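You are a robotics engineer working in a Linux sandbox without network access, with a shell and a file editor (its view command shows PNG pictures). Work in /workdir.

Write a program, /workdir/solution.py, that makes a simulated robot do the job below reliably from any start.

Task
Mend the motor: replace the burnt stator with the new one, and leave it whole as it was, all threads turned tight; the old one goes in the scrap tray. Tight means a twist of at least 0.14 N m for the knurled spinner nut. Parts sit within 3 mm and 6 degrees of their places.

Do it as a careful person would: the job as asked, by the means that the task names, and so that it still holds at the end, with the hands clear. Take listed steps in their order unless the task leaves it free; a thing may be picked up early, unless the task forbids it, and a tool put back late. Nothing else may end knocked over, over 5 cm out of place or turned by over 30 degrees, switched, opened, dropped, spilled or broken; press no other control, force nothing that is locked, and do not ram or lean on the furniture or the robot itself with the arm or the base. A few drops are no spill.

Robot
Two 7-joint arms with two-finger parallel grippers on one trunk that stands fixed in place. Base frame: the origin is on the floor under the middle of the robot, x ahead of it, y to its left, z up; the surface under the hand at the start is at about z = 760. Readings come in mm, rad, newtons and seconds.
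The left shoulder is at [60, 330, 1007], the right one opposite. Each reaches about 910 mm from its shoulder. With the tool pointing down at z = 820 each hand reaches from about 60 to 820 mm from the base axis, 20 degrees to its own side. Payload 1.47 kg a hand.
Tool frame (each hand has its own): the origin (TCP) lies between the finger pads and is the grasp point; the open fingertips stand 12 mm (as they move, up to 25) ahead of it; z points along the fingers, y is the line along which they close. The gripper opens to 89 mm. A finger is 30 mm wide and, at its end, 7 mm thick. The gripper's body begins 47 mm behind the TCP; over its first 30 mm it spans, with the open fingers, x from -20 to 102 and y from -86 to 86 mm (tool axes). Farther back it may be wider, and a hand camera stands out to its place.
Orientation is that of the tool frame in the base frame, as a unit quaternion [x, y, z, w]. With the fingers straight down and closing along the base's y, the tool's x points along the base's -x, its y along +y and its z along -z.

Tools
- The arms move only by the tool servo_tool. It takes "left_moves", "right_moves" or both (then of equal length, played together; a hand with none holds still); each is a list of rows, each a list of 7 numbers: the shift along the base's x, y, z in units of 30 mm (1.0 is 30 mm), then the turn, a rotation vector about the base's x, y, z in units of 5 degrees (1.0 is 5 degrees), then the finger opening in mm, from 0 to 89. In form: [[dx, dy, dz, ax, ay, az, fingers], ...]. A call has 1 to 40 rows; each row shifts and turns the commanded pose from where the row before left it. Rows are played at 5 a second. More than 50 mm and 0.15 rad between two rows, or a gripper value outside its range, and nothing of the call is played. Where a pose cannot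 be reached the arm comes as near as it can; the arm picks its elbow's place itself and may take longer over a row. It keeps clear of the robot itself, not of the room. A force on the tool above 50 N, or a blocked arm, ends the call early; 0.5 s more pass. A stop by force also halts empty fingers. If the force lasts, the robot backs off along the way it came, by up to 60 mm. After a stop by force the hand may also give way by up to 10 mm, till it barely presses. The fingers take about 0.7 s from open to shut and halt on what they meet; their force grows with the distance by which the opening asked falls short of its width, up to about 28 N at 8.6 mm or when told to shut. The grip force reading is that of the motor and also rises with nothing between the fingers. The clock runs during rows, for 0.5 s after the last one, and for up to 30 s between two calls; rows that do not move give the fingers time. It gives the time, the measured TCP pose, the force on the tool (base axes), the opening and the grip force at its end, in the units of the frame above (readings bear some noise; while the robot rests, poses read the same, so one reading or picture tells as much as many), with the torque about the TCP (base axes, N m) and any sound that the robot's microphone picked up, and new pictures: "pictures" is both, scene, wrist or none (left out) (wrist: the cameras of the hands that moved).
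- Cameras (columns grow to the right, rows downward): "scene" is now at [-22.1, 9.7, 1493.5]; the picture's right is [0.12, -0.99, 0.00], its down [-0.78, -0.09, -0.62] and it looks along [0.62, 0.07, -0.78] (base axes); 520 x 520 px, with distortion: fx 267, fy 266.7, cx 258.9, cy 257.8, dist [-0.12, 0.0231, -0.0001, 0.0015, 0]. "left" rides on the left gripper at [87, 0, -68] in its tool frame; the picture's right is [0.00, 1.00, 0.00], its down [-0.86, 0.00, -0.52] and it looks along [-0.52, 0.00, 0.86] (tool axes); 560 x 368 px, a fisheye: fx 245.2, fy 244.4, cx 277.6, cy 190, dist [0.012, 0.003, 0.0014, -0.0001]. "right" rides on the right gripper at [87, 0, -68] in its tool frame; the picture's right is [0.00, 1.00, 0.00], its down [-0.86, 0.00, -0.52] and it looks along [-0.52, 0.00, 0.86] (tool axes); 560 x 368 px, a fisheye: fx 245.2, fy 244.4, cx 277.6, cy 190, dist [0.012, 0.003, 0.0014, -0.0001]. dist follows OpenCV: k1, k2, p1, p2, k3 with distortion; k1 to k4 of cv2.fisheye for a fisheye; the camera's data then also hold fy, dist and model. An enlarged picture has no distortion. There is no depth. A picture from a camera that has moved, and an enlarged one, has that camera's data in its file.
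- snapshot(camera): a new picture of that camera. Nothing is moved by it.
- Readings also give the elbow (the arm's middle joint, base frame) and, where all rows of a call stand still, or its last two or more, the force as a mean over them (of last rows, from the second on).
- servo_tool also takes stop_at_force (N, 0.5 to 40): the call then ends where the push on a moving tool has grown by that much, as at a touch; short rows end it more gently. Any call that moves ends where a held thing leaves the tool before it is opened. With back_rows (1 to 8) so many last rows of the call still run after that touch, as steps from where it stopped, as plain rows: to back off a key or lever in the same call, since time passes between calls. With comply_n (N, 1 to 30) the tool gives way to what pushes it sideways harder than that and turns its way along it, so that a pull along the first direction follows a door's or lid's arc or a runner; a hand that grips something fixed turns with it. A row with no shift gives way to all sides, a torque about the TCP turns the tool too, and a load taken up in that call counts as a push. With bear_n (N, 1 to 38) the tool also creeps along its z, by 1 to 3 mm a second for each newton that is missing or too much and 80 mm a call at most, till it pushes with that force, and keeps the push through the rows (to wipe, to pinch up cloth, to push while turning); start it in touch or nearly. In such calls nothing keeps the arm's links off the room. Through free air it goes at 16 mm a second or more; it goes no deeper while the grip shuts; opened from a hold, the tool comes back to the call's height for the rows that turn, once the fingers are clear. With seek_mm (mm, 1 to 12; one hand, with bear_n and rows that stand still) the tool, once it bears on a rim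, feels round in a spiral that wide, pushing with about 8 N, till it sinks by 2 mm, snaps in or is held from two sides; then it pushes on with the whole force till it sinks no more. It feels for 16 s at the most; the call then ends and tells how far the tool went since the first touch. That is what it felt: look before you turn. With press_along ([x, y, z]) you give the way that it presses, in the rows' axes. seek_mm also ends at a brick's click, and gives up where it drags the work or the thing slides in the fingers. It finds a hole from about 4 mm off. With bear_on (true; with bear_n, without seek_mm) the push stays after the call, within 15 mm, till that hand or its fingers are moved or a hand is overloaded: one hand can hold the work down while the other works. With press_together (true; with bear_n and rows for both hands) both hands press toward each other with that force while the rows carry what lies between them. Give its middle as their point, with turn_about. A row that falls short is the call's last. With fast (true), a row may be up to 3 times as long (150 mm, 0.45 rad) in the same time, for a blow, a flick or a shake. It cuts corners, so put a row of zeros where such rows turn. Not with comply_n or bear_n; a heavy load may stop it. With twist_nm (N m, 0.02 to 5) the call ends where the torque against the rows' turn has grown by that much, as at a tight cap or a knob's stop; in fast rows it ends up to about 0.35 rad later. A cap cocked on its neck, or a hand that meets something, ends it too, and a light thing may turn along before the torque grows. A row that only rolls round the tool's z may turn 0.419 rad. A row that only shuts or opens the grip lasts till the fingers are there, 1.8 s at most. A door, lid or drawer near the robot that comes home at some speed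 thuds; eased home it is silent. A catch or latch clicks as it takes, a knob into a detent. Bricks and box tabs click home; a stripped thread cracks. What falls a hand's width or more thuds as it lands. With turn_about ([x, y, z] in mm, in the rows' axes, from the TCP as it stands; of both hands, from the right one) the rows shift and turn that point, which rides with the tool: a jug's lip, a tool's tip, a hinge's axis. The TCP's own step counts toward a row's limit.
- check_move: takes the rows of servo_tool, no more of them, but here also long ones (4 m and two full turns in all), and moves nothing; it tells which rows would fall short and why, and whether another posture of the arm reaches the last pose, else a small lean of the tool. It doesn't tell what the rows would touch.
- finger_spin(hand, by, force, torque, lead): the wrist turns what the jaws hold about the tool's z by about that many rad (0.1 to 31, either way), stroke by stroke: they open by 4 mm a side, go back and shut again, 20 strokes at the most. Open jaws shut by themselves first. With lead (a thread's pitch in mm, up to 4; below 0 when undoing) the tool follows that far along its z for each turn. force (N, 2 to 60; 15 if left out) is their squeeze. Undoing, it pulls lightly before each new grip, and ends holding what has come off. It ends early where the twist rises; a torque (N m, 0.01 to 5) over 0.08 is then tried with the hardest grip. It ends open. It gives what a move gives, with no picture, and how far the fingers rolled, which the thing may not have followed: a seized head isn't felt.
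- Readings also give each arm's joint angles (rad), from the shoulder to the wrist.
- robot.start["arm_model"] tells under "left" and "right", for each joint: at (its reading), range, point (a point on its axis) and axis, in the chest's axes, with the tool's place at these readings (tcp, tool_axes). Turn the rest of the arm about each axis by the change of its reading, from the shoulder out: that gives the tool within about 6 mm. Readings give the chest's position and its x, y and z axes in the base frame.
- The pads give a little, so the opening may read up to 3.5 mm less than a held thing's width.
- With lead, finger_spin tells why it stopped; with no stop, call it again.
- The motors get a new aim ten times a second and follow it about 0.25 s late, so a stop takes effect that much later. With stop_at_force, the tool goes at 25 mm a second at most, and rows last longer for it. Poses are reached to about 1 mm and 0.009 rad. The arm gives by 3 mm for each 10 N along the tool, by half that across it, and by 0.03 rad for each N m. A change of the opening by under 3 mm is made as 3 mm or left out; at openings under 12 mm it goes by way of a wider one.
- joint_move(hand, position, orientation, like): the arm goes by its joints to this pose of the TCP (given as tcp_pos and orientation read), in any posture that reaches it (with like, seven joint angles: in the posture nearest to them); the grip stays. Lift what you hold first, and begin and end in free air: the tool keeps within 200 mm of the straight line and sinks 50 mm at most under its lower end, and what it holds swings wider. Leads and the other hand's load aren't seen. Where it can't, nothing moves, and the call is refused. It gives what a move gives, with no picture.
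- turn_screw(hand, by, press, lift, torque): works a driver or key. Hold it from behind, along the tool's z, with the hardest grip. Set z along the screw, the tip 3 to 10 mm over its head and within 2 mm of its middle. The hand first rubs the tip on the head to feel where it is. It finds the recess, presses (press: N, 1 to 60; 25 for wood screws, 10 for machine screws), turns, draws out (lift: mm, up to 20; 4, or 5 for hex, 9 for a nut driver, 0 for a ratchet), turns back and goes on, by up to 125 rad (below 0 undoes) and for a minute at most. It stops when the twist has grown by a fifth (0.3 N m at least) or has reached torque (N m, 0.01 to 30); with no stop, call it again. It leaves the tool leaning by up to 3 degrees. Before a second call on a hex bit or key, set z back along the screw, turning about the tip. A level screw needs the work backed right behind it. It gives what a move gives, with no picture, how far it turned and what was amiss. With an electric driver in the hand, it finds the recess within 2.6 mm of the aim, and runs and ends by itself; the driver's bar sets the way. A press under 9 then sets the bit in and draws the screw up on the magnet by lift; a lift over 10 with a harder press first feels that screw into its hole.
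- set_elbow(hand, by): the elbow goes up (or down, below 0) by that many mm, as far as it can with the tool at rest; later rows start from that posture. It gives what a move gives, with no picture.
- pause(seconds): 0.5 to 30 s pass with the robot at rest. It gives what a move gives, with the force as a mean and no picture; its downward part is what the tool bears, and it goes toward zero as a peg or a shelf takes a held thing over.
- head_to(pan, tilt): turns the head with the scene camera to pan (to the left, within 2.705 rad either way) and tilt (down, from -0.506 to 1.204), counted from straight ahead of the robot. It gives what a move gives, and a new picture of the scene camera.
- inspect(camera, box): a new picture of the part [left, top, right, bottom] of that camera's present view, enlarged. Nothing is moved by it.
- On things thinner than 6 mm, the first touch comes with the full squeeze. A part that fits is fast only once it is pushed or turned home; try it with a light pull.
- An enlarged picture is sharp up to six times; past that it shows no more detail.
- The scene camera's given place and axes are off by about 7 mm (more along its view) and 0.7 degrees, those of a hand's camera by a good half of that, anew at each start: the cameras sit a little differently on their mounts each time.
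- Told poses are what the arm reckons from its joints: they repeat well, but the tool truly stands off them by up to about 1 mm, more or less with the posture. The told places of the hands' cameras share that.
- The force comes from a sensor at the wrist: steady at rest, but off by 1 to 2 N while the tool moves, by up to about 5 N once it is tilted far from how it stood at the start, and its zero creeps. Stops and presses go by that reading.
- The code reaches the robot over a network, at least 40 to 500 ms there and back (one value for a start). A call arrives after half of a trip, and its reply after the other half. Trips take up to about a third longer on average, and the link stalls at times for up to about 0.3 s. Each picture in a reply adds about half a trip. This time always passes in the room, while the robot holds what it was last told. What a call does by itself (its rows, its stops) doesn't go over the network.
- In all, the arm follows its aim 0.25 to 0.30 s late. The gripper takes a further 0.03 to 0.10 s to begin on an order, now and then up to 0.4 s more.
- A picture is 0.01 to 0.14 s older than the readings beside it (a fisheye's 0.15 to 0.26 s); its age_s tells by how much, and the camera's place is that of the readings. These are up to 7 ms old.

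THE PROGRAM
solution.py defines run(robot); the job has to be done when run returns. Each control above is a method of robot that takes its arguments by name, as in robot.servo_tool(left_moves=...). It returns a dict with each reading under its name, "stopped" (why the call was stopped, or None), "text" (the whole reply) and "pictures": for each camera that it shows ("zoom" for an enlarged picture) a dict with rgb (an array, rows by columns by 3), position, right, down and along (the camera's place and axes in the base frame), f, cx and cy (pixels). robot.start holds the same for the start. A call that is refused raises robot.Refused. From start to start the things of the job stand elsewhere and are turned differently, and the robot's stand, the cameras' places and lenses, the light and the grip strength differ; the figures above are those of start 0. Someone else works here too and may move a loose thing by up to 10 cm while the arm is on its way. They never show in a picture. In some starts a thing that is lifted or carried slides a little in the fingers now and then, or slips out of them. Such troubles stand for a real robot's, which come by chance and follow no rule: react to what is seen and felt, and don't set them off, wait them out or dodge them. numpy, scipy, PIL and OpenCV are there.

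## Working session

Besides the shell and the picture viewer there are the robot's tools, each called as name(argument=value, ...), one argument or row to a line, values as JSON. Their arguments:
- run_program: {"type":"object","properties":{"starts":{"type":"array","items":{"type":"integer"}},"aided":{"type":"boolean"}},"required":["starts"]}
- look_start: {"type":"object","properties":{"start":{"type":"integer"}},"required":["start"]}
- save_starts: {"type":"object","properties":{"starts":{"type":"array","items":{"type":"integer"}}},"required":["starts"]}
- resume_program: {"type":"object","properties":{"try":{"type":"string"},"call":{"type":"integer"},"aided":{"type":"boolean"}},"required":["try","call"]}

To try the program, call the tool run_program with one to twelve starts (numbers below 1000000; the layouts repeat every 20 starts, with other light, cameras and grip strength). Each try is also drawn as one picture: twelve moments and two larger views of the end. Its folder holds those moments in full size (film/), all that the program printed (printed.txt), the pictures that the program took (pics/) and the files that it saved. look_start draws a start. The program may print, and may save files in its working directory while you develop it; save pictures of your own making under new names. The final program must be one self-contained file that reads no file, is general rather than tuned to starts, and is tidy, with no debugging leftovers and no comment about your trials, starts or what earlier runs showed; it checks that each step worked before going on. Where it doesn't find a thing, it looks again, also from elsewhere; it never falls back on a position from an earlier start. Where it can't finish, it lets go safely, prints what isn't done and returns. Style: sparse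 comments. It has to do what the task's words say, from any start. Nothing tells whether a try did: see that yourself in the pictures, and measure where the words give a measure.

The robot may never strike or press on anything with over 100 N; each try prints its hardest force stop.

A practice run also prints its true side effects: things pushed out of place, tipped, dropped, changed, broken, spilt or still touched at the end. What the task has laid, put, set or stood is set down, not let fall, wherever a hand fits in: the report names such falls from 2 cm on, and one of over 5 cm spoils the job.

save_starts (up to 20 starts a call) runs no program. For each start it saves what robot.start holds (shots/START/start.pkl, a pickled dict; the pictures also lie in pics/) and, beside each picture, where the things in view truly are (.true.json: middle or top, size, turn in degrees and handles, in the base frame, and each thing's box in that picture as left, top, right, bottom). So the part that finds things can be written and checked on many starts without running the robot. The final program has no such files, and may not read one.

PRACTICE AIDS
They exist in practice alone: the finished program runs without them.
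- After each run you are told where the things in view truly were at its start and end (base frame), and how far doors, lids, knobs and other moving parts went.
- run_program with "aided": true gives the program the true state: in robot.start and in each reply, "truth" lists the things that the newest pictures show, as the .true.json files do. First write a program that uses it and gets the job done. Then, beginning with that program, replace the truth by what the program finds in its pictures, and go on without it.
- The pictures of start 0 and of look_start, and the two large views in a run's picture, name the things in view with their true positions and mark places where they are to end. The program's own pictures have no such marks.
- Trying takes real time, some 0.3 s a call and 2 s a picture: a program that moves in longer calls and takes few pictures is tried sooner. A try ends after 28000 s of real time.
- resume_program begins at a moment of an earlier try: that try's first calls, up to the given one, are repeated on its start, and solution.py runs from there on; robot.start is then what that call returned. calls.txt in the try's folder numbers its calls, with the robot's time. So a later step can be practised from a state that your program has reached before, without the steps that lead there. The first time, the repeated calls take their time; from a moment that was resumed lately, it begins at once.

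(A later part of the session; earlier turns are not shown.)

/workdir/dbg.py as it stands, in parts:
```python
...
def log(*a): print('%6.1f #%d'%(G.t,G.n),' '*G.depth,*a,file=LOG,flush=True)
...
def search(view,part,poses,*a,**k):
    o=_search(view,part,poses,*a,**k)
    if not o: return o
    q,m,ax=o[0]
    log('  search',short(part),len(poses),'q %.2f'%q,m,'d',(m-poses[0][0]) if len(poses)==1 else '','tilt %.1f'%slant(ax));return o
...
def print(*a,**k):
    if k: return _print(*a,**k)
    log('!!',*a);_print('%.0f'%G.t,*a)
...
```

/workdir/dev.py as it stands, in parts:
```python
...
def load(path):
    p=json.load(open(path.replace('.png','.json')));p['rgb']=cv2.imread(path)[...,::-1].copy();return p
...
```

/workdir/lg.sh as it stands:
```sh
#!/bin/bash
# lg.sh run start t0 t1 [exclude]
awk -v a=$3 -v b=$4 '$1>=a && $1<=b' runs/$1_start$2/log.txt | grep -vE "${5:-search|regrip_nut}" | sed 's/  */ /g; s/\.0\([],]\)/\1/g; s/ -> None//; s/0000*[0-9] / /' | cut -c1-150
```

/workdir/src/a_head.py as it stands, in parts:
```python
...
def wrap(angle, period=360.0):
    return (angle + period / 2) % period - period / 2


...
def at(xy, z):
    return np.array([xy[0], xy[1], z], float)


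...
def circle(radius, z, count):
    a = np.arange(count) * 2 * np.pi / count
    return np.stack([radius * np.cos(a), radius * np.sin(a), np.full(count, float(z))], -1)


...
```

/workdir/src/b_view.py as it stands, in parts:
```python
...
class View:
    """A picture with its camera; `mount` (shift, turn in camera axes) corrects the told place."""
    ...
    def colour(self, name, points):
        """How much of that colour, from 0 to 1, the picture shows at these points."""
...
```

run_program(
  starts=[143,144,146,148,150,153,155,157],
  aided=true,
)

```text
start 143: the program ran to its end; ended at 555 s after 371 calls; force stops 0; side effects: none; picture: runs/035_start143/film.png
truly, at the start (base frame, mm): new stator middle [438.0, 40.0, 777.0], turned 120.0 degrees; motor bell middle [457.0, 196.0, 831.0], turned -90.0 degrees; long carbon propeller middle [457.0, 196.0, 849.0], turned -90.0 degrees; red drive washer middle [457.0, 196.0, 859.0], turned -90.0 degrees; knurled spinner nut middle [457.0, 196.0, 877.0], turned -90.0 degrees; burnt stator middle [457.0, 196.0, 828.0], turned -90.0 degrees; scrap tray top [477.0, -66.0, 773.0], turned -90.0 degrees; lid middle [634.0, -55.0, 866.0], turned -90.0 degrees; scrap tray middle [477.0, -66.0, 781.0], turned -90.0 degrees; thrust stand middle [457.0, 196.0, 821.0], turned -90.0 degrees; propeller tub middle [634.0, -55.0, 814.0], turned -90.0 degrees; teal kit board middle [457.0, 196.0, 764.0], turned -90.0 degrees; motor leaflet middle [675.0, 196.0, 875.0], turned -90.0 degrees; remote's COMPASS button middle [647.0, 449.0, 793.0], slid to -0.0 (shut 0.0, open 2.0); remote's LEVEL button middle [643.0, 477.0, 793.0], slid to -0.0 (shut 0.0, open 2.0); yaw stick middle [695.0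, 424.0, 810.0], turned to -0.0 degrees (shut 0.0, open 25.0)
truly, at the end (base frame, mm): new stator middle [456.0, 196.0, 828.0], turned 120.0 degrees; motor bell middle [457.0, 196.0, 831.0], turned -90.0 degrees; long carbon propeller middle [456.0, 197.0, 849.0], turned -90.0 degrees; red drive washer middle [456.0, 197.0, 859.0], turned -90.0 degrees; knurled spinner nut middle [456.0, 196.0, 877.0], turned 1.0 degrees; burnt stator middle [476.0, -68.0, 781.0], turned 0.0 degrees; scrap tray top [477.0, -66.0, 773.0], turned -90.0 degrees; memory card middle [361.0, 654.0, 765.0], turned -3.0 degrees; memory card middle [388.0, 654.0, 765.0], turned 0.0 degrees; memory card middle [415.0, 654.0, 765.0], turned 3.0 degrees; usb stick middle [482.0, 654.0, 768.0], turned 6.0 degrees; thrust stand middle [456.0, 196.0, 821.0], turned -90.0 degrees; teal kit board middle [457.0, 196.0, 764.0], turned -90.0 degrees; drone battery middle [630.0, -410.0, 769.0], turned -96.0 degrees; parts tray middle [482.0, 727.0, 777.0], turned 0.0 degrees
truly, parts that move: remote's COMPASS button slides from 0 (shut) to 2 (open) mm: -0 at the start, -0 to -0 on the way, -0 at the end; remote's LEVEL button slides from 0 (shut) to 2 (open) mm: -0 at the start, -0 to -0 on the way, -0 at the end; yaw stick turns from 0 (shut) to 25 (open) degrees: -0 at the start, -0 to -0 on the way, -0 at the end; remote's MOTORS button slides from 0 (shut) to 2 (open) mm: -0 at the start, -0 to -0 on the way, -0 at the end; remote's POWER button slides from 0 (shut) to 2 (open) mm: -0 at the start, -0 to -0 on the way, -0 at the end; throttle stick turns from 0 (shut) to 25 (open) degrees: -0 at the start, -0 to -0 on the way, -0 at the end; remote's PHOTO button slides from 0 (shut) to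 2 (open) mm: -0 at the start, -0 to -0 on the way, -0 at the end; dotted left-hand rear propeller turns from 0 (shut) to 360 (open) degrees: -0 at the start, -0 to -0 on the way, -0 at the end
142 Again: the drive washer slipped out of the fingers
235 Again: the burnt stator slipped out of the fingers
360 Again: the propeller slipped out of the fingers
551 The motor is mended

start 144: the program ran to its end; ended at 902 s after 577 calls; force stops 0; side effects: none; picture: runs/035_start144/film.png
truly, at the start (base frame, mm): new stator middle [552.0, 79.0, 777.0], turned 136.0 degrees; motor bell middle [507.0, 196.0, 831.0], turned -90.0 degrees; long carbon propeller middle [507.0, 196.0, 849.0], turned -90.0 degrees; red drive washer middle [507.0, 196.0, 859.0], turned -90.0 degrees; knurled spinner nut middle [507.0, 196.0, 877.0], turned -90.0 degrees; burnt stator middle [507.0, 196.0, 828.0], turned -90.0 degrees; scrap tray top [527.0, -66.0, 773.0], turned -90.0 degrees; thrust stand middle [507.0, 196.0, 821.0], turned -90.0 degrees; teal kit board middle [507.0, 196.0, 764.0], turned -90.0 degrees; scrap tray middle [527.0, -66.0, 781.0], turned -90.0 degrees; lid middle [684.0, -55.0, 866.0], turned -90.0 degrees; motor leaflet middle [725.0, 196.0, 875.0], turned -90.0 degrees; propeller tub middle [684.0, -55.0, 814.0], turned -90.0 degrees
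truly, at the end (base frame, mm): new stator middle [507.0, 196.0, 828.0], turned 30.0 degrees; motor bell middle [507.0, 196.0, 831.0], turned -90.0 degrees; long carbon propeller middle [447.0, 406.0, 774.0], turned -91.0 degrees; red drive washer middle [511.0, 411.0, 773.0], turned 8.0 degrees; knurled spinner nut middle [623.0, 307.0, 771.0], turned 23.0 degrees; burnt stator middle [527.0, -68.0, 781.0], turned 0.0 degrees; scrap tray top [527.0, -66.0, 773.0], turned -90.0 degrees; memory card middle [411.0, 654.0, 765.0], turned -3.0 degrees; memory card middle [438.0, 654.0, 765.0], turned 0.0 degrees; memory card middle [465.0, 654.0, 765.0], turned 3.0 degrees; usb stick middle [532.0, 654.0, 768.0], turned 6.0 degrees; thrust stand middle [507.0, 196.0, 821.0], turned -90.0 degrees; teal kit board middle [507.0, 196.0, 764.0], turned -90.0 degrees
truly, parts that move: yaw stick turns from 0 (shut) to 25 (open) degrees: -0 at the start, -0 to -0 on the way, -0 at the end; rear left drone arm turns from 0 (shut) to 52 (open) degrees: 52 at the start, 52 to 52 on the way, 52 at the end; throttle stick turns from 0 (shut) to 25 (open) degrees: -0 at the start, -0 to -0 on the way, -0 at the end; remote's PHOTO button slides from 0 (shut) to 2 (open) mm: -0 at the start, -0 to -0 on the way, -0 at the end; remote's COMPASS button slides from 0 (shut) to 2 (open) mm: -0 at the start, -0 to -0 on the way, -0 at the end; camera tilt slider slides from 0 (shut) to 32 (open) mm: 0 at the start, 0 to 0 on the way, 0 at the end; dotted left-hand rear propeller turns from 0 (shut) to 360 (open) degrees: -0 at the start, -0 to -0 on the way, -0 at the end; TEST button slides from 0 (shut) to 2 (open) mm: -0 at the start, -0 to -0 on the way, -0 at the end
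130 Again: the spinner nut slipped out of the fingers
232 Again: the drive washer slipped out of the fingers
279 Again: the propeller had to come off for the drive washer to be picked up
521 Again: the propeller slipped out of the fingers
625 Again: the propeller slipped out of the fingers
640 Again: the propeller was missed
677 Again: the drive washer was in the way
897 Stopped: the spinner nut was not found. Not done: fit the propeller, fit the drive washer, screw the spinner nut tight

start 146: the program ran to its end; ended at 705 s after 461 calls; force stops 0; side effects: motor burnt was dropped, not set down; motor stator was dropped, not set down; picture: runs/035_start146/film.png
truly, at the start (base frame, mm): new stator middle [414.0, -163.0, 777.0], turned -88.0 degrees; motor bell middle [507.0, 46.0, 831.0], turned -90.0 degrees; long carbon propeller middle [507.0, 46.0, 849.0], turned -90.0 degrees; red drive washer middle [507.0, 46.0, 859.0], turned -90.0 degrees; knurled spinner nut middle [507.0, 46.0, 877.0], turned -90.0 degrees; burnt stator middle [507.0, 46.0, 828.0], turned -90.0 degrees; scrap tray top [527.0, -216.0, 773.0], turned -90.0 degrees; scrap tray middle [527.0, -216.0, 781.0], turned -90.0 degrees; lid middle [684.0, -205.0, 866.0], turned -90.0 degrees; thrust stand middle [507.0, 46.0, 821.0], turned -90.0 degrees; teal kit board middle [507.0, 46.0, 764.0], turned -90.0 degrees; propeller tub middle [684.0, -205.0, 814.0], turned -90.0 degrees; motor leaflet middle [725.0, 46.0, 875.0], turned -90.0 degrees; remote's LEVEL button middle [693.0, 327.0, 793.0], slid to -0.0 (shut 0.0, open 2.0); yaw stick middle [745.0, 274.0, 810.0], turned to -0.0 degrees (shut 0.0, open 25.0); remote's MOTORS button middle [690.0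, 354.0, 793.0], slid to -0.0 (shut 0.0, open 2.0)
truly, at the end (base frame, mm): new stator middle [507.0, 46.0, 828.0], turned 30.0 degrees; motor bell middle [507.0, 45.0, 831.0], turned -90.0 degrees; long carbon propeller middle [507.0, 46.0, 849.0], turned -89.0 degrees; red drive washer middle [507.0, 46.0, 859.0], turned -133.0 degrees; knurled spinner nut middle [507.0, 46.0, 877.0], turned 0.0 degrees; burnt stator middle [527.0, -218.0, 781.0], turned 8.0 degrees; scrap tray top [527.0, -216.0, 773.0], turned -90.0 degrees; memory card middle [411.0, 504.0, 765.0], turned -3.0 degrees; memory card middle [438.0, 504.0, 765.0], turned 0.0 degrees; memory card middle [465.0, 504.0, 765.0], turned 3.0 degrees; usb stick middle [532.0, 504.0, 768.0], turned 6.0 degrees; parts tray middle [532.0, 577.0, 777.0], turned 0.0 degrees; hex key set middle [532.0, 654.0, 778.0], turned 0.0 degrees; scrap tray middle [527.0, -216.0, 781.0], turned -90.0 degrees
truly, parts that move: remote's LEVEL button slides from 0 (shut) to 2 (open) mm: -0 at the start, -0 to -0 on the way, -0 at the end; yaw stick turns from 0 (shut) to 25 (open) degrees: -0 at the start, -0 to -0 on the way, -0 at the end; remote's MOTORS button slides from 0 (shut) to 2 (open) mm: -0 at the start, -0 to -0 on the way, -0 at the end; remote's POWER button slides from 0 (shut) to 2 (open) mm: -0 at the start, -0 to -0 on the way, -0 at the end; throttle stick turns from 0 (shut) to 25 (open) degrees: -0 at the start, -0 to -0 on the way, -0 at the end; dotted left-hand rear propeller turns from 0 (shut) to 360 (open) degrees: -0 at the start, -0 to -0 on the way, -0 at the end; rear left drone arm turns from 0 (shut) to 52 (open) degrees: 52 at the start, 52 to 52 on the way, 52 at the end; TEST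 button slides from 0 (shut) to 2 (open) mm: -0 at the start, -0 to -0 on the way, -0 at the end
146 Again: the drive washer slipped out of the fingers
245 Again: the burnt stator slipped out of the fingers
280 Again: the burnt stator was missed
353 Again: the new stator slipped out of the fingers
413 Again: the new stator slipped out of the fingers
442 Again: the new stator slipped out of the fingers
700 The motor is mended

start 148: the program ran to its end; ended at 616 s after 404 calls; force stops 0; side effects: none; picture: runs/035_start148/film.png
truly, at the start (base frame, mm): new stator middle [577.0, -35.0, 777.0], turned -125.0 degrees; motor bell middle [557.0, 96.0, 831.0], turned -90.0 degrees; long carbon propeller middle [557.0, 96.0, 849.0], turned -90.0 degrees; red drive washer middle [557.0, 96.0, 859.0], turned -90.0 degrees; knurled spinner nut middle [557.0, 96.0, 877.0], turned -90.0 degrees; scrap tray top [577.0, -166.0, 773.0], turned -90.0 degrees; scrap tray middle [577.0, -166.0, 781.0], turned -90.0 degrees; lid middle [734.0, -155.0, 866.0], turned -90.0 degrees; thrust stand middle [557.0, 96.0, 821.0], turned -90.0 degrees; teal kit board middle [557.0, 96.0, 764.0], turned -90.0 degrees; propeller tub middle [734.0, -155.0, 814.0], turned -90.0 degrees; motor leaflet middle [775.0, 96.0, 875.0], turned -90.0 degrees
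truly, at the end (base frame, mm): new stator middle [557.0, 96.0, 828.0], turned -120.0 degrees; motor bell middle [557.0, 96.0, 831.0], turned -92.0 degrees; long carbon propeller middle [557.0, 97.0, 849.0], turned -91.0 degrees; red drive washer middle [557.0, 97.0, 859.0], turned -91.0 degrees; knurled spinner nut middle [557.0, 96.0, 877.0], turned -33.0 degrees; burnt stator middle [575.0, -167.0, 781.0], turned 22.0 degrees; scrap tray top [577.0, -166.0, 773.0], turned -90.0 degrees; memory card middle [461.0, 554.0, 765.0], turned -3.0 degrees; memory card middle [488.0, 554.0, 765.0], turned 0.0 degrees; memory card middle [515.0, 554.0, 765.0], turned 3.0 degrees; usb stick middle [582.0, 554.0, 768.0], turned 6.0 degrees; parts tray middle [582.0, 627.0, 777.0], turned 0.0 degrees
truly, parts that move: yaw stick turns from 0 (shut) to 25 (open) degrees: -0 at the start, -0 to -0 on the way, -0 at the end; remote's LEVEL button slides from 0 (shut) to 2 (open) mm: -0 at the start, -0 to -0 on the way, -0 at the end; remote's MOTORS button slides from 0 (shut) to 2 (open) mm: -0 at the start, -0 to -0 on the way, -0 at the end; remote's POWER button slides from 0 (shut) to 2 (open) mm: -0 at the start, -0 to -0 on the way, -0 at the end; throttle stick turns from 0 (shut) to 25 (open) degrees: -0 at the start, -0 to -0 on the way, -0 at the end; remote's COMPASS button slides from 0 (shut) to 2 (open) mm: -0 at the start, -0 to -0 on the way, -0 at the end; remote's PHOTO button slides from 0 (shut) to 2 (open) mm: -0 at the start, -0 to -0 on the way, -0 at the end; dotted left-hand rear propeller turns from 0 (shut) to 360 (open) degrees: -0 at the start, -0 to -0 on the way, -0 at the end
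164 Again: the propeller slipped out of the fingers
208 Again: the bell slipped out of the fingers
254 Again: the burnt stator slipped out of the fingers
296 Again: the burnt stator was missed
612 The motor is mended

start 150: the program ran to its end; ended at 610 s after 343 calls; force stops 0; side effects: none; picture: runs/035_start150/film.png
truly, at the start (base frame, mm): new stator middle [364.0, 63.0, 777.0], turned 99.0 degrees; motor bell middle [457.0, 196.0, 831.0], turned -90.0 degrees; long carbon propeller middle [457.0, 196.0, 849.0], turned -90.0 degrees; red drive washer middle [457.0, 196.0, 859.0], turned -90.0 degrees; knurled spinner nut middle [457.0, 196.0, 877.0], turned -90.0 degrees; burnt stator middle [457.0, 196.0, 828.0], turned -90.0 degrees; scrap tray top [457.0, 37.0, 773.0], turned -11.0 degrees; lid middle [634.0, -55.0, 866.0], turned -90.0 degrees; scrap tray middle [457.0, 37.0, 781.0], turned -11.0 degrees; propeller tub middle [634.0, -55.0, 814.0], turned -90.0 degrees; thrust stand middle [457.0, 196.0, 821.0], turned -90.0 degrees; teal kit board middle [457.0, 196.0, 764.0], turned -90.0 degrees; motor leaflet middle [675.0, 196.0, 875.0], turned -90.0 degrees; remote's COMPASS button middle [647.0, 449.0, 793.0], slid to -0.0 (shut 0.0, open 2.0); remote's PHOTO button middle [650.0, 421.0, 793.0], slid to -0.0 (shut 0.0, open 2.0); remote's LEVEL button middle [643.0, 477.0, 793.0], slid to -0.0 (shut 0.0, open 2.0)
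truly, at the end (base frame, mm): new stator middle [457.0, 196.0, 828.0], turned 179.0 degrees; motor bell middle [457.0, 196.0, 831.0], turned -90.0 degrees; long carbon propeller middle [457.0, 196.0, 849.0], turned -90.0 degrees; red drive washer middle [457.0, 196.0, 859.0], turned -90.0 degrees; knurled spinner nut middle [457.0, 196.0, 877.0], turned 9.0 degrees; burnt stator middle [457.0, 35.0, 781.0], turned -100.0 degrees; scrap tray top [457.0, 37.0, 773.0], turned -11.0 degrees; memory card middle [361.0, 654.0, 765.0], turned -3.0 degrees; memory card middle [388.0, 654.0, 765.0], turned 0.0 degrees; memory card middle [415.0, 654.0, 765.0], turned 3.0 degrees; usb stick middle [482.0, 654.0, 768.0], turned 6.0 degrees; thrust stand middle [457.0, 196.0, 821.0], turned -90.0 degrees; teal kit board middle [457.0, 196.0, 764.0], turned -90.0 degrees; drone battery middle [630.0, -410.0, 769.0], turned -96.0 degrees; parts tray middle [482.0, 727.0, 777.0], turned 0.0 degrees
truly, parts that move: remote's COMPASS button slides from 0 (shut) to 2 (open) mm: -0 at the start, -0 to -0 on the way, -0 at the end; remote's PHOTO button slides from 0 (shut) to 2 (open) mm: -0 at the start, -0 to -0 on the way, -0 at the end; remote's LEVEL button slides from 0 (shut) to 2 (open) mm: -0 at the start, -0 to -0 on the way, -0 at the end; remote's MOTORS button slides from 0 (shut) to 2 (open) mm: -0 at the start, -0 to -0 on the way, -0 at the end; remote's POWER button slides from 0 (shut) to 2 (open) mm: -0 at the start, -0 to -0 on the way, -0 at the end; yaw stick turns from 0 (shut) to 25 (open) degrees: -0 at the start, -0 to -0 on the way, -0 at the end; camera tilt slider slides from 0 (shut) to 32 (open) mm: 0 at the start, 0 to 0 on the way, 0 at the end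; dotted left-hand rear propeller turns from 0 (shut) to 360 (open) degrees: -0 at the start, -0 to -0 on the way, -0 at the end
149 Again: the spinner nut slipped out of the fingers
346 Again: the bell slipped out of the fingers
605 The motor is mended

start 153: the program ran to its end; ended at 488 s after 289 calls; force stops 0; side effects: none; picture: runs/035_start153/film.png
truly, at the start (base frame, mm): new stator middle [705.0, -85.0, 777.0], turned 10.0 degrees; motor bell middle [657.0, 46.0, 831.0], turned -90.0 degrees; long carbon propeller middle [657.0, 46.0, 849.0], turned -90.0 degrees; knurled spinner nut middle [657.0, 46.0, 877.0], turned -90.0 degrees; scrap tray top [677.0, -216.0, 773.0], turned -90.0 degrees; thrust stand middle [657.0, 46.0, 821.0], turned -90.0 degrees; teal kit board middle [657.0, 46.0, 764.0], turned -90.0 degrees; memory card middle [561.0, 504.0, 765.0], turned -3.0 degrees; memory card middle [588.0, 504.0, 765.0], turned 0.0 degrees
truly, at the end (base frame, mm): new stator middle [705.0, -85.0, 777.0], turned 10.0 degrees; motor bell middle [667.0, 332.0, 781.0], turned -90.0 degrees; long carbon propeller middle [598.0, 258.0, 774.0], turned -91.0 degrees; knurled spinner nut middle [780.0, 205.0, 772.0], turned 145.0 degrees; burnt stator middle [657.0, 46.0, 828.0], turned -90.0 degrees; scrap tray top [677.0, -216.0, 773.0], turned -90.0 degrees; memory card middle [561.0, 504.0, 765.0], turned -3.0 degrees; memory card middle [588.0, 504.0, 765.0], turned 0.0 degrees; memory card middle [615.0, 504.0, 765.0], turned 3.0 degrees
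truly, parts that move: yaw stick turns from 0 (shut) to 25 (open) degrees: -0 at the start, -0 to -0 on the way, -0 at the end; throttle stick turns from 0 (shut) to 25 (open) degrees: -0 at the start, -0 to -0 on the way, -0 at the end; remote's PHOTO button slides from 0 (shut) to 2 (open) mm: -0 at the start, -0 to -0 on the way, -0 at the end; remote's LEVEL button slides from 0 (shut) to 2 (open) mm: -0 at the start, -0 to -0 on the way, -0 at the end; remote's COMPASS button slides from 0 (shut) to 2 (open) mm: -0 at the start, -0 to -0 on the way, -0 at the end; TEST button slides from 0 (shut) to 2 (open) mm: -0 at the start, -0 to -0 on the way, -0 at the end; remote's MOTORS button slides from 0 (shut) to 2 (open) mm: -0 at the start, -0 to -0 on the way, -0 at the end; remote's POWER button slides from 0 (shut) to 2 (open) mm: -0 at the start, -0 to -0 on the way, -0 at the end
138 Again: the spinner nut slipped out of the fingers
286 Again: the left hand did not get to its place
347 Again: the drive washer slipped out of the fingers
390 Again: the propeller slipped out of the fingers
448 Again: the left hand did not get to its place
452 Again: the left hand did not get to its place
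455 Again: the left hand did not get to its place
459 Again: the left hand did not get to its place
463 Again: the left hand did not get to its place
467 Again: the left hand did not get to its place
471 Again: the left hand did not get to its place
475 Again: the left hand did not get to its place
479 Again: the left hand did not get to its place
483 Again: the left hand did not get to its place
483 Stopped: too many setbacks. Not done: scrap the burnt stator, fit the new stator, fit the bell, fit the propeller, fit the drive washer, screw the spinner nut tight

start 155: the program ran to its end; ended at 741 s after 394 calls; force stops 0; side effects: motor bell was dropped, not set down; motor stator was dropped, not set down; picture: runs/035_start155/film.png
truly, at the start (base frame, mm): new stator middle [703.0, 40.0, 777.0], turned -176.0 degrees; motor bell middle [607.0, 46.0, 831.0], turned -90.0 degrees; long carbon propeller middle [607.0, 46.0, 849.0], turned -90.0 degrees; red drive washer middle [607.0, 46.0, 859.0], turned -90.0 degrees; knurled spinner nut middle [607.0, 46.0, 877.0], turned -90.0 degrees; scrap tray top [573.0, -114.0, 773.0], turned -51.0 degrees; thrust stand middle [607.0, 46.0, 821.0], turned -90.0 degrees; teal kit board middle [607.0, 46.0, 764.0], turned -90.0 degrees; scrap tray middle [573.0, -114.0, 781.0], turned -51.0 degrees
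truly, at the end (base frame, mm): new stator middle [607.0, 46.0, 828.0], turned 150.0 degrees; motor bell middle [607.0, 47.0, 831.0], turned -91.0 degrees; long carbon propeller middle [607.0, 46.0, 849.0], turned -90.0 degrees; red drive washer middle [607.0, 47.0, 859.0], turned -90.0 degrees; knurled spinner nut middle [607.0, 46.0, 877.0], turned -31.0 degrees; burnt stator middle [573.0, -114.0, 781.0], turned -140.0 degrees; scrap tray top [573.0, -114.0, 773.0], turned -51.0 degrees; memory card middle [511.0, 504.0, 765.0], turned -3.0 degrees; memory card middle [538.0, 504.0, 765.0], turned 0.0 degrees; memory card middle [565.0, 504.0, 765.0], turned 3.0 degrees; usb stick middle [632.0, 504.0, 768.0], turned 6.0 degrees; parts tray middle [632.0, 577.0, 777.0], turned 0.0 degrees
truly, parts that move: yaw stick turns from 0 (shut) to 25 (open) degrees: -0 at the start, -0 to -0 on the way, -0 at the end; throttle stick turns from 0 (shut) to 25 (open) degrees: -0 at the start, -0 to -0 on the way, -0 at the end; remote's MOTORS button slides from 0 (shut) to 2 (open) mm: -0 at the start, -0 to -0 on the way, -0 at the end; remote's LEVEL button slides from 0 (shut) to 2 (open) mm: -0 at the start, -0 to -0 on the way, -0 at the end; remote's POWER button slides from 0 (shut) to 2 (open) mm: -0 at the start, -0 to -0 on the way, -0 at the end; remote's COMPASS button slides from 0 (shut) to 2 (open) mm: -0 at the start, -0 to -0 on the way, -0 at the end; remote's PHOTO button slides from 0 (shut) to 2 (open) mm: -0 at the start, -0 to -0 on the way, -0 at the end; TEST button slides from 0 (shut) to 2 (open) mm: -0 at the start, -0 to -0 on the way, -0 at the end
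237 Again: the bell slipped out of the fingers
352 Again: the new stator slipped out of the fingers
387 Again: the new stator slipped out of the fingers
735 The motor is mended

start 157: the program ran to its end; ended at 538 s after 356 calls; force stops 0; side effects: none; picture: runs/035_start157/film.png
truly, at the start (base frame, mm): new stator middle [448.0, -36.0, 774.0], turned -108.0 degrees; motor bell middle [557.0, 146.0, 831.0], turned -90.0 degrees; long carbon propeller middle [557.0, 146.0, 849.0], turned -90.0 degrees; red drive washer middle [557.0, 146.0, 859.0], turned -90.0 degrees; knurled spinner nut middle [557.0, 146.0, 877.0], turned -90.0 degrees; burnt stator middle [557.0, 146.0, 828.0], turned -90.0 degrees; scrap tray top [596.0, -5.0, 773.0], turned -109.0 degrees; thrust stand middle [557.0, 146.0, 821.0], turned -90.0 degrees; scrap tray middle [596.0, -5.0, 781.0], turned -109.0 degrees; teal kit board middle [557.0, 146.0, 764.0], turned -90.0 degrees; lid middle [734.0, -105.0, 866.0], turned -90.0 degrees; propeller tub middle [734.0, -105.0, 814.0], turned -90.0 degrees; motor leaflet middle [775.0, 146.0, 875.0], turned -90.0 degrees; remote's PHOTO button middle [750.0, 371.0, 793.0], slid to -0.0 (shut 0.0, open 2.0)
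truly, at the end (base frame, mm): new stator middle [557.0, 145.0, 828.0], turned 0.0 degrees; motor bell middle [557.0, 145.0, 831.0], turned -91.0 degrees; long carbon propeller middle [557.0, 145.0, 849.0], turned -89.0 degrees; red drive washer middle [557.0, 145.0, 859.0], turned -109.0 degrees; knurled spinner nut middle [557.0, 146.0, 877.0], turned -17.0 degrees; burnt stator middle [595.0, -7.0, 781.0], turned 14.0 degrees; scrap tray top [596.0, -5.0, 773.0], turned -109.0 degrees; memory card middle [461.0, 604.0, 765.0], turned -3.0 degrees; memory card middle [488.0, 604.0, 765.0], turned 0.0 degrees; memory card middle [515.0, 604.0, 765.0], turned 3.0 degrees; usb stick middle [582.0, 604.0, 768.0], turned 6.0 degrees
truly, parts that move: remote's PHOTO button slides from 0 (shut) to 2 (open) mm: -0 at the start, -0 to -0 on the way, -0 at the end; remote's COMPASS button slides from 0 (shut) to 2 (open) mm: -0 at the start, -0 to -0 on the way, -0 at the end; yaw stick turns from 0 (shut) to 25 (open) degrees: -0 at the start, -0 to -0 on the way, -0 at the end; remote's LEVEL button slides from 0 (shut) to 2 (open) mm: -0 at the start, -0 to -0 on the way, -0 at the end; remote's MOTORS button slides from 0 (shut) to 2 (open) mm: -0 at the start, -0 to -0 on the way, -0 at the end; remote's POWER button slides from 0 (shut) to 2 (open) mm: -0 at the start, -0 to -0 on the way, -0 at the end; throttle stick turns from 0 (shut) to 25 (open) degrees: -0 at the start, -0 to -0 on the way, -0 at the end; rear left drone arm turns from 0 (shut) to 52 (open) degrees: 52 at the start, 52 to 52 on the way, 52 at the end
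172 Again: the propeller slipped out of the fingers
288 Again: the new stator slipped out of the fingers
534 The motor is mended
```

```bash
cd /workdir; for s in 146 155 148; do echo == $s; grep -E "DROP|!! (A|SOUND)" runs/035_start$s/log.txt | cut -c1-150; done; grep -h "prop yaw" runs/035*/log.txt | cut -c1-60
```

```text
== 146
 144.8 #94    DROP washer at [  2. 108. 158.] -> (array([ 71., 109.,   5.]), (-160.0, 0))
 145.8 #95  !! Again: the drive washer slipped out of the fingers
 240.5 #152    !! SOUND ['heard: thud']
 244.2 #155    DROP burnt at [ -60. -130.  126.] -> (array([ -54., -126.,    9.]), (-89.0, 0))
 245.2 #156  !! Again: the burnt stator slipped out of the fingers
 280.4 #178  !! Again: the burnt stator was missed
 353.0 #222  !! Again: the new stator slipped out of the fingers
 408.3 #255   !! SOUND ['heard: thud']
 412.1 #258   DROP new at [ 34. 132. 158.] -> (array([ 39., 155.,   9.]), (-101.0, 0))
 413.1 #259  !! Again: the new stator slipped out of the fingers
 437.1 #274   !! SOUND ['heard: thud']
 440.8 #277   DROP new at [  8.  31. 158.] -> (array([13., 55., 23.]), (16.0, 0))
 441.8 #278  !! Again: the new stator slipped out of the fingers
== 155
 230.8 #115    !! SOUND ['heard: thud']
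 235.4 #118    DROP bell at [ 10. 285. 158.] -> (array([ 12., 298.,  12.]), (-90.0, 0))
 237.2 #119  !! Again: the bell slipped out of the fingers
 345.1 #175   !! SOUND ['heard: thud']
 349.6 #178   DROP new at [ 81.   2. 158.] -> (array([80.,  1.,  8.]), (-26.0, 0))
 351.5 #179  !! Again: the new stator slipped out of the fingers
 380.4 #194   !! SOUND ['heard: thud']
 385.0 #197   DROP new at [ 79.   1. 158.] -> (array([77.,  0.,  8.]), (59.0, 0))
 386.8 #198  !! Again: the new stator slipped out of the fingers
== 148
 159.1 #101    !! SOUND ['heard: thud']
 162.8 #104    DROP propeller at [-51. 179. 158.] -> (array([-51., 171.,   5.]), (-95.0, 180))
 163.8 #105  !! Again: the propeller slipped out of the fingers
 203.2 #130    !! SOUND ['heard: thud']
 206.9 #133    DROP bell at [ 10. 285.  97.] -> (array([  9., 289.,  12.]), (-89.0, 0))
 208.1 #134  !! Again: the bell slipped out of the fingers
 249.4 #161    !! SOUND ['heard: thud']
 253.1 #164    DROP burnt at [-45. -98. 158.] -> (array([-51., -64.,  18.]), (-82.0, 36))
 254.1 #165  !! Again: the burnt stator slipped out of the fingers
 295.5 #190  !! Again: the burnt stator was missed
  20.8 #15  find_stand -> None prop yaw 90.7
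  21.2 #15  find_stand -> None prop yaw 92.4
  21.1 #15  find_stand -> None prop yaw 90.8
  21.8 #15  find_stand -> None prop yaw 90.5
  27.0 #15  find_stand -> None prop yaw 90.8
  24.1 #15  find_stand -> None prop yaw 90.4
  26.9 #15  find_stand -> None prop yaw 91.9
  21.1 #15  find_stand -> None prop yaw 91.9
```

```bash
cd /workdir && ./lg.sh 035 144 120 235 | cut -c1-140; echo; ./lg.sh 035 153 125 300 | cut -c1-140
```

```text
 121.7 #73 > set_aside nut
 121.7 #73 > put L [511.5 356. 768.8]
 128.7 #78 DROP nut at [ 2. 64. 158.] -> (array([116., 111., 2.]), (23, 108))
 129.9 #79 !! Again: the spinner nut slipped out of the fingers
 129.9 #79 > set_aside nut
 132.1 #82 spot nut -> ([652.5 356.1 774.4],[619.8 307.3 774.1],[484.6 121.3 782.2]) T ([623, 307, 771], 23, 108)
 136.8 #85 examine L nut -> False [652.5 356.1 774.4] yaw -63.0 tilt 0.0 T ([623, 307, 771], 23, 108)
 143.0 #88 spot nut -> ([620.8 306.5 773.8],[652.5 298.6 773.4],[624.8 310.5 773.2]) T ([623, 307, 771], 23, 108)
 148.2 #91 examine L nut -> False [620.8 306.5 773.8] yaw -63.0 tilt 0.0 T ([623, 307, 771], 23, 108)
 151.9 #94 spot nut -> ([652.4 290.4 774. ],[624.2 312.1 773.6],[486.7 144.2 796.4]) T ([623, 307, 771], 23, 108)
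 156.5 #97 examine L nut -> False [652.4 290.4 774. ] yaw -63.0 tilt 0.0 T ([623, 307, 771], 23, 108)
 161.4 #100 spot nut -> ([622.3 307.3 773.9],[471.7 264.2 796.9],[620. 311.5 774. ]) T ([623, 307, 771], 23, 108)
 166.0 #103 examine L nut -> False [622.3 307.3 773.9] yaw -63.0 tilt 0.0 T ([623, 307, 771], 23, 108)
 170.9 #106 spot nut -> ([357.8 -41.1 773.6],[358.5 -39.9 773.9],[365.8 53.7 773.3]) T ([623, 307, 771], 23, 108)
 174.8 #109 examine L nut -> False [357.8 -41.1 773.6] yaw -63.0 tilt 0.0 T ([623, 307, 771], 23, 108)
 178.4 #112 spot nut -> ([365.7 -72. 773.6],[ 364.6 -175.7 773.8]) T ([623, 307, 771], 23, 108)
 182.3 #115 examine L nut -> False [365.7 -72. 773.6] yaw -63.0 tilt 0.0 T ([623, 307, 771], 23, 108)
 189.8 #118 spot nut -> ([621. 305.9 773.7],[652.9 299. 773.4],[625.1 310.9 773.4]) T ([623, 307, 771], 23, 108)
 195.2 #121 examine L nut -> False [652.9 299. 773.4] yaw -63.0 tilt 0.0 T ([623, 307, 771], 23, 108)
 199.5 #124 spot nut -> ([623.7 312.5 773.9],[620.5 307.4 774.2],[652.8 357.1 774.5]) T ([623, 307, 771], 23, 108)
 204.5 #127 examine L nut -> False [652.8 357.1 774.5] yaw -63.0 tilt 0.0 T ([623, 307, 771], 23, 108)
 210.4 #130 spot nut -> ([556.3 83.9 782.9]) T ([623, 307, 771], 23, 108)
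 210.4 #130 > uncover nut
 210.4 #130 > set_aside washer
 215.5 #133 screws 5 4 [-0.9 -0.3]
 215.5 #133 see_stand -> True (5, 2) [507.2 195.7]
 215.5 #134 on_shaft washer -> -0.16 [506.6 195.6] yaw 0.0 T ([507, 196, 859], -86, 0)
 220.1 #136 lower -> -1.50 [507.9 195.1 879.4] [-0.1 -0.4 -0.3]
 223.6 #138 grasp L washer w 22.0 yaw -90 off [ 0.5 -0. 21.7]
 223.6 #138 > put L [511.5 411. 768.8]
 227.2 #140 !! SOUND ['heard: thud']
 231.2 #143 DROP washer at [ 4. 143. 158.] -> (array([ 2., 138., 4.]), (-76, 0))
 232.4 #144 !! Again: the drive washer slipped out of the fingers
 232.4 #144 > set_aside washer

 129.5 #74 > set_aside nut
 129.5 #74 > put L [662. 204.8 768.5]
 132.5 #76 !! SOUND ['heard: thud']
 136.7 #79 DROP nut at [ 1. 32. 158.] -> (array([124., 160., 4.]), (145, 90))
 138.0 #80 !! Again: the spinner nut slipped out of the fingers
 138.0 #80 > set_aside nut
 140.4 #83 screws 5 3 [ 0.6 -0.5]
 140.4 #83 see_stand -> True (5, 2) [656.2 45.2]
 143.7 #87 on_shaft nut [656.2 45.2] yaw -62.4 T ([780, 205, 772], 145, 90)
 146.9 #90 spot nut -> ([802.5 139.7 773.4],[778.4 202.5 773.5],[797. 116.9 773.7]) T ([780, 205, 772], 145, 90)
 150.2 #93 examine L nut -> False [802.5 139.7 773.4] yaw -62.4 tilt 0.0 T ([780, 205, 772], 145, 90)
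 155.7 #96 spot nut -> ([778.8 202.3 772.8],[509.9 59.5 773.6],[803.2 147.1 773.1]) T ([780, 205, 772], 145, 90)
 161.1 #99 examine L nut -> False [778.8 202.3 772.8] yaw -62.4 tilt 0.0 T ([780, 205, 772], 145, 90)
 166.7 #102 spot nut -> ([775.8 199.9 773.6],[802.9 138.7 773.4],[510.5 208.7 773.3]) T ([780, 205, 772], 145, 90)
 171.3 #105 examine L nut -> False [775.8 199.9 773.6] yaw -62.4 tilt 0.0 T ([780, 205, 772], 145, 90)
 184.2 #109 screws 35 4 [5.2 3.4]
 184.2 #109 adjust R -> True 1 [4] [ 4.3 -2.2 -4.3] [ 0.8 2.7 -2.8] [656.2 45.2] 0.01
 187.6 #112 screws 35 4 [ 0.6 -0.6]
 187.6 #112 adjust R -> True 2 [4, 4] [ 4.7 0.7 -4.1] [ 6.1 1.9 -2.6] [656.2 45.2] 0.01
 191.9 #115 spot nut -> () T ([780, 205, 772], 145, 90)
 201.2 #119 spot nut -> ([804.3 200.2 773.8],[774.7 201. 773.5],[779.2 204. 773.5]) T ([780, 205, 772], 145, 90)
 205.7 #122 examine L nut -> False [804.3 200.2 773.8] yaw -62.4 tilt 0.0 T ([780, 205, 772], 145, 90)
 214.7 #126 spot nut -> ([728.5 -79.3 782.3]) T ([780, 205, 772], 145, 90)
 219.9 #129 examine R nut -> False [728.5 -79.3 782.3] yaw -62.4 tilt 0.0 T ([780, 205, 772], 145, 90)
 231.0 #133 spot nut -> ([509.4 75.1 773.3],[778.9 201.5 773.6],[804.2 148. 773.1]) T ([780, 205, 772], 145, 90)
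 237.1 #136 examine L nut -> False [509.4 75.1 773.3] yaw -62.4 tilt 0.0 T ([780, 205, 772], 145, 90)
 245.7 #140 spot nut -> ([509. -54.9 773. ],[511.8 111.7 773.6],[638.1 91.1 796.5]) T ([780, 205, 772], 145, 90)
 259.0 #144 examine L nut -> False [509. -54.9 773. ] yaw -62.4 tilt 0.0 T ([780, 205, 772], 145, 90)
 264.8 #147 spot nut -> ([779.6 203.9 773.7],[782.7 204.2 773.7],[780.8 198.3 773.4]) T ([780, 205, 772], 145, 90)
 274.0 #151 spot nut -> ([511.7 -54.9 773.5],[ 514.9 -180.8 773.5],[ 508.9 -179.5 773.4]) T ([780, 205, 772], 145, 90)
 286.3 #156 !! Again: the left hand did not get to its place
 286.3 #156 > set_aside nut
 292.3 #160 spot nut -> () T ([780, 205, 772], 145, 90)
 296.6 #163 spot nut -> ([505.7 78.7 773.1],[510.3 97.8 773.2],[505.6 74.9 773.8]) T ([780, 205, 772], 145, 90)
```

```bash
cd /workdir && awk '$1>=270 && $1<=293' runs/035_start153/cl.txt | cut -c1-150; echo; ./lg.sh 035 153 430 456 | cut -c1-140;  awk '$1>=436 && $1<=453' runs/035_start153/cl.txt | cut -c1-150
```

```text
272.8 #149 r servo 11 [ 657.5 -206.2  942. ] F [ 0.1  0.1 -0.1] M [-0.01, 0.03, 0.0] w 88.8 j7 119 el -375  
274.0 #150 l pause 0 [ 330.6  449.6 1078.4] F [ 0.3  0.1 -0.4] M [-0.02, 0.04, -0.02] w 88.8 j7 -8 el 618  
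278.6 #152 r servo 10 [ 330.7 -449.2 1079.1] F [-0.1  0.1 -0.9] M [0.0, 0.0, -0.01] w 88.8 j7 85 el -191  
283.2 #153 l servo 19 [499.7 -19.3 935.8] F [ 0.2  0.  -0.3] M [-0.02, 0.02, -0.02] w 40.3 j7 -175 el 339  
284.2 #154 l servo 8 [500.8 -19.2 934.3] F [ 0.1  0.  -0.4] M [-0.01, 0.02, 0.0] w 40.3 j7 -175 el 340  
285.2 #155 l servo 8 [501.1 -20.2 934.4] F [ 0.1  0.  -0.4] M [-0.01, 0.0, 0.0] w 40.3 j7 -175 el 338  
286.3 #156 l servo 8 [500.3 -23.7 932.8] F [ 0.   0.1 -0.5] M [-0.01, 0.0, -0.01] w 40.3 j7 -175 el 342  
290.1 #157 l servo 15 [513.5 -54.5 941. ] F [ 0.2  0.2 -0.3] M [-0.05, 0.0, -0.02] w 88.8 j7 132 el 312  
291.1 #158 l servo 1 [510.3 -55.6 941.9] F [ 0.1  0.  -0.5] M [-0.01, 0.02, -0.02] w 88.8 j7 128 el 314  
292.3 #159 l pause 0 [510.3 -55.7 941.9] F [ 0.2  0.2 -0.5] M [-0.03, 0.04, -0.01] w 88.8 j7 128 el 314  

 431.6 #242 grasp L bell w 48.0 yaw -90 off [ 1.2 0. 19.9]
 431.6 #242 > put L [667. 329.8 768.5]
 438.8 #245 lower -> 0.30 [666.8 328.6 801.2] [0.2 0. 0.5]
 440.6 #246 > scrap burnt
 447.7 #251 !! Again: the left hand did not get to its place
 447.7 #251 > scrap burnt
 451.5 #255 !! Again: the left hand did not get to its place
 451.5 #255 > scrap burnt
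 455.4 #259 !! Again: the left hand did not get to its place
 455.4 #259 > scrap burnt
438.8 #245 l servo 15 [666.8 328.6 801.2] F [0.2 0.  0.5] M [0.01, 0.0, -0.01] w 48.0 j7 127 el 518 stopped in row 11 (left hand): the force on the to
440.6 #246 l servo 4 [666.6 329.1 836.8] F [ 0.3  0.  -0.4] M [0.0, 0.03, -0.02] w 60.0 j7 127 el 516  
441.8 #247 l servo 2 [666.7 329.7 925.7] F [ 0.3  0.4 -0.6] M [-0.06, 0.04, -0.01] w 60.0 j7 126 el 500  
444.8 #248 l servo 11 [608.2 -18.5 938.6] F [ 0.4  0.  -0.1] M [0.0, 0.05, -0.01] w 88.8 j7 117 el 300  
445.7 #249 l servo 16 [606.9 -19.9 938.5] F [ 0.3  0.1 -0.1] M [-0.01, 0.05, -0.01] w 88.8 j7 117 el 300  
446.7 #250 l servo 16 [607.  -19.8 938.6] F [ 0.4  0.2 -0.1] M [-0.04, 0.06, 0.0] w 88.8 j7 117 el 300  
447.7 #251 l servo 16 [605.8 -21.  938.4] F [ 0.4  0.3 -0.1] M [-0.04, 0.05, -0.02] w 88.8 j7 117 el 301  
448.6 #252 l servo 2 [606.  -22.1 938.5] F [ 0.3  0.2 -0.2] M [-0.04, 0.04, -0.02] w 88.8 j7 117 el 300  
449.6 #253 l servo 15 [605.2 -23.3 938.4] F [0.2 0.1 0.2] M [-0.03, 0.03, -0.02] w 88.8 j7 117 el 300  
450.6 #254 l servo 15 [605.3 -23.2 938.5] F [0.2 0.3 0.1] M [-0.05, 0.03, -0.02] w 88.8 j7 117 el 300  
451.5 #255 l servo 15 [605.5 -24.  938.5] F [0.3 0.1 0.1] M [-0.04, 0.05, -0.01] w 88.8 j7 117 el 298  
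452.5 #256 l servo 2 [605.4 -25.2 938.4] F [ 0.4  0.2 -0.1] M [-0.04, 0.05, -0.01] w 88.8 j7 117 el 300  
```

```bash
cd /workdir && python - <<'E'
from dev import *
for s in (143,144,146,148,150,153,155,157):
    M=None
    for l in open(f'runs/035_start{s}/log.txt'):
        m=re.search(r'adjust (L) -> True .*?\] \[(.*?)\] \[(.*?)\] \[(.*?)\]',l)
        if m: M=np.r_[np.array(m[2].split(),float),np.radians(np.array(m[3].split(),float)/10)];c=np.array(m[4].split(),float)
        if 'find_stand' in l: break
    out=[]
    for f in sorted(glob.glob(f'runs/035_start{s}/pics/*_zoom.png'))[:3]:
        v=View(load(f),M);mid=at(c,769+80.5)
        for radii in (range(18,56,2),range(40,80,2)):
            angles=np.arange(360.)
            rays = np.stack([circle(r, 0, 360) for r in radii]) + mid
            white = v.colour('white', rays).mean(0).reshape(2, 180).sum(0)
            off = wrap(angles[:180] - np.convolve(np.tile(white, 3), np.hanning(31), 'same')[180:360].argmax(), 180)
            white = white * (abs(off) < 25) + 1e-6
            out.append((np.average(off, weights=white) - off[0]) % 180)
    print(s,np.array(out).reshape(3,2).T.ravel())
E
grep -h "on_shaft propeller" runs/035*/log.txt | cut -c1-120 | awk '{print $8,$9,$10,$11,$12,$13,$14,$15}' | head -8
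```

```text
143 [90.01 90.44 90.7  91.82 91.61 88.34]
144 [89.69 89.89 92.41 91.97 91.81 89.49]
146 [89.23 90.87 90.58 90.87 91.21 88.96]
148 [89.87 90.16 90.43 92.15 91.56 90.64]
150 [89.55 90.05 90.72 90.81 90.55 90.08]
153 [90.92 91.08 90.29 90.43 90.36 90.08]
155 [89.53 89.63 91.87 90.07 90.38 88.84]
157 [89.68 89.96 91.89 90.11 90.25 89.61]
195.8] yaw 90.2 T ([456.0, 196.0, 849.0], -90.0,
196.1] yaw 90.0 T ([457.0, 196.0, 849.0], -90.0,
196. ] yaw 94.1 T ([507.0, 196.0, 849.0],
195.9] yaw 92.1 T ([507.0, 196.0, 849.0], -88.0,
195.9] yaw 92.3 T ([507.0, 196.0, 849.0], -88.0,
196.1] yaw 92.6 T ([507.0, 196.0, 849.0], -88.0,
196. ] yaw 92.5 T ([507.0, 196.0, 849.0],
196.2] yaw 92.5 T ([507.0, 196.0, 849.0], -88.0,
```

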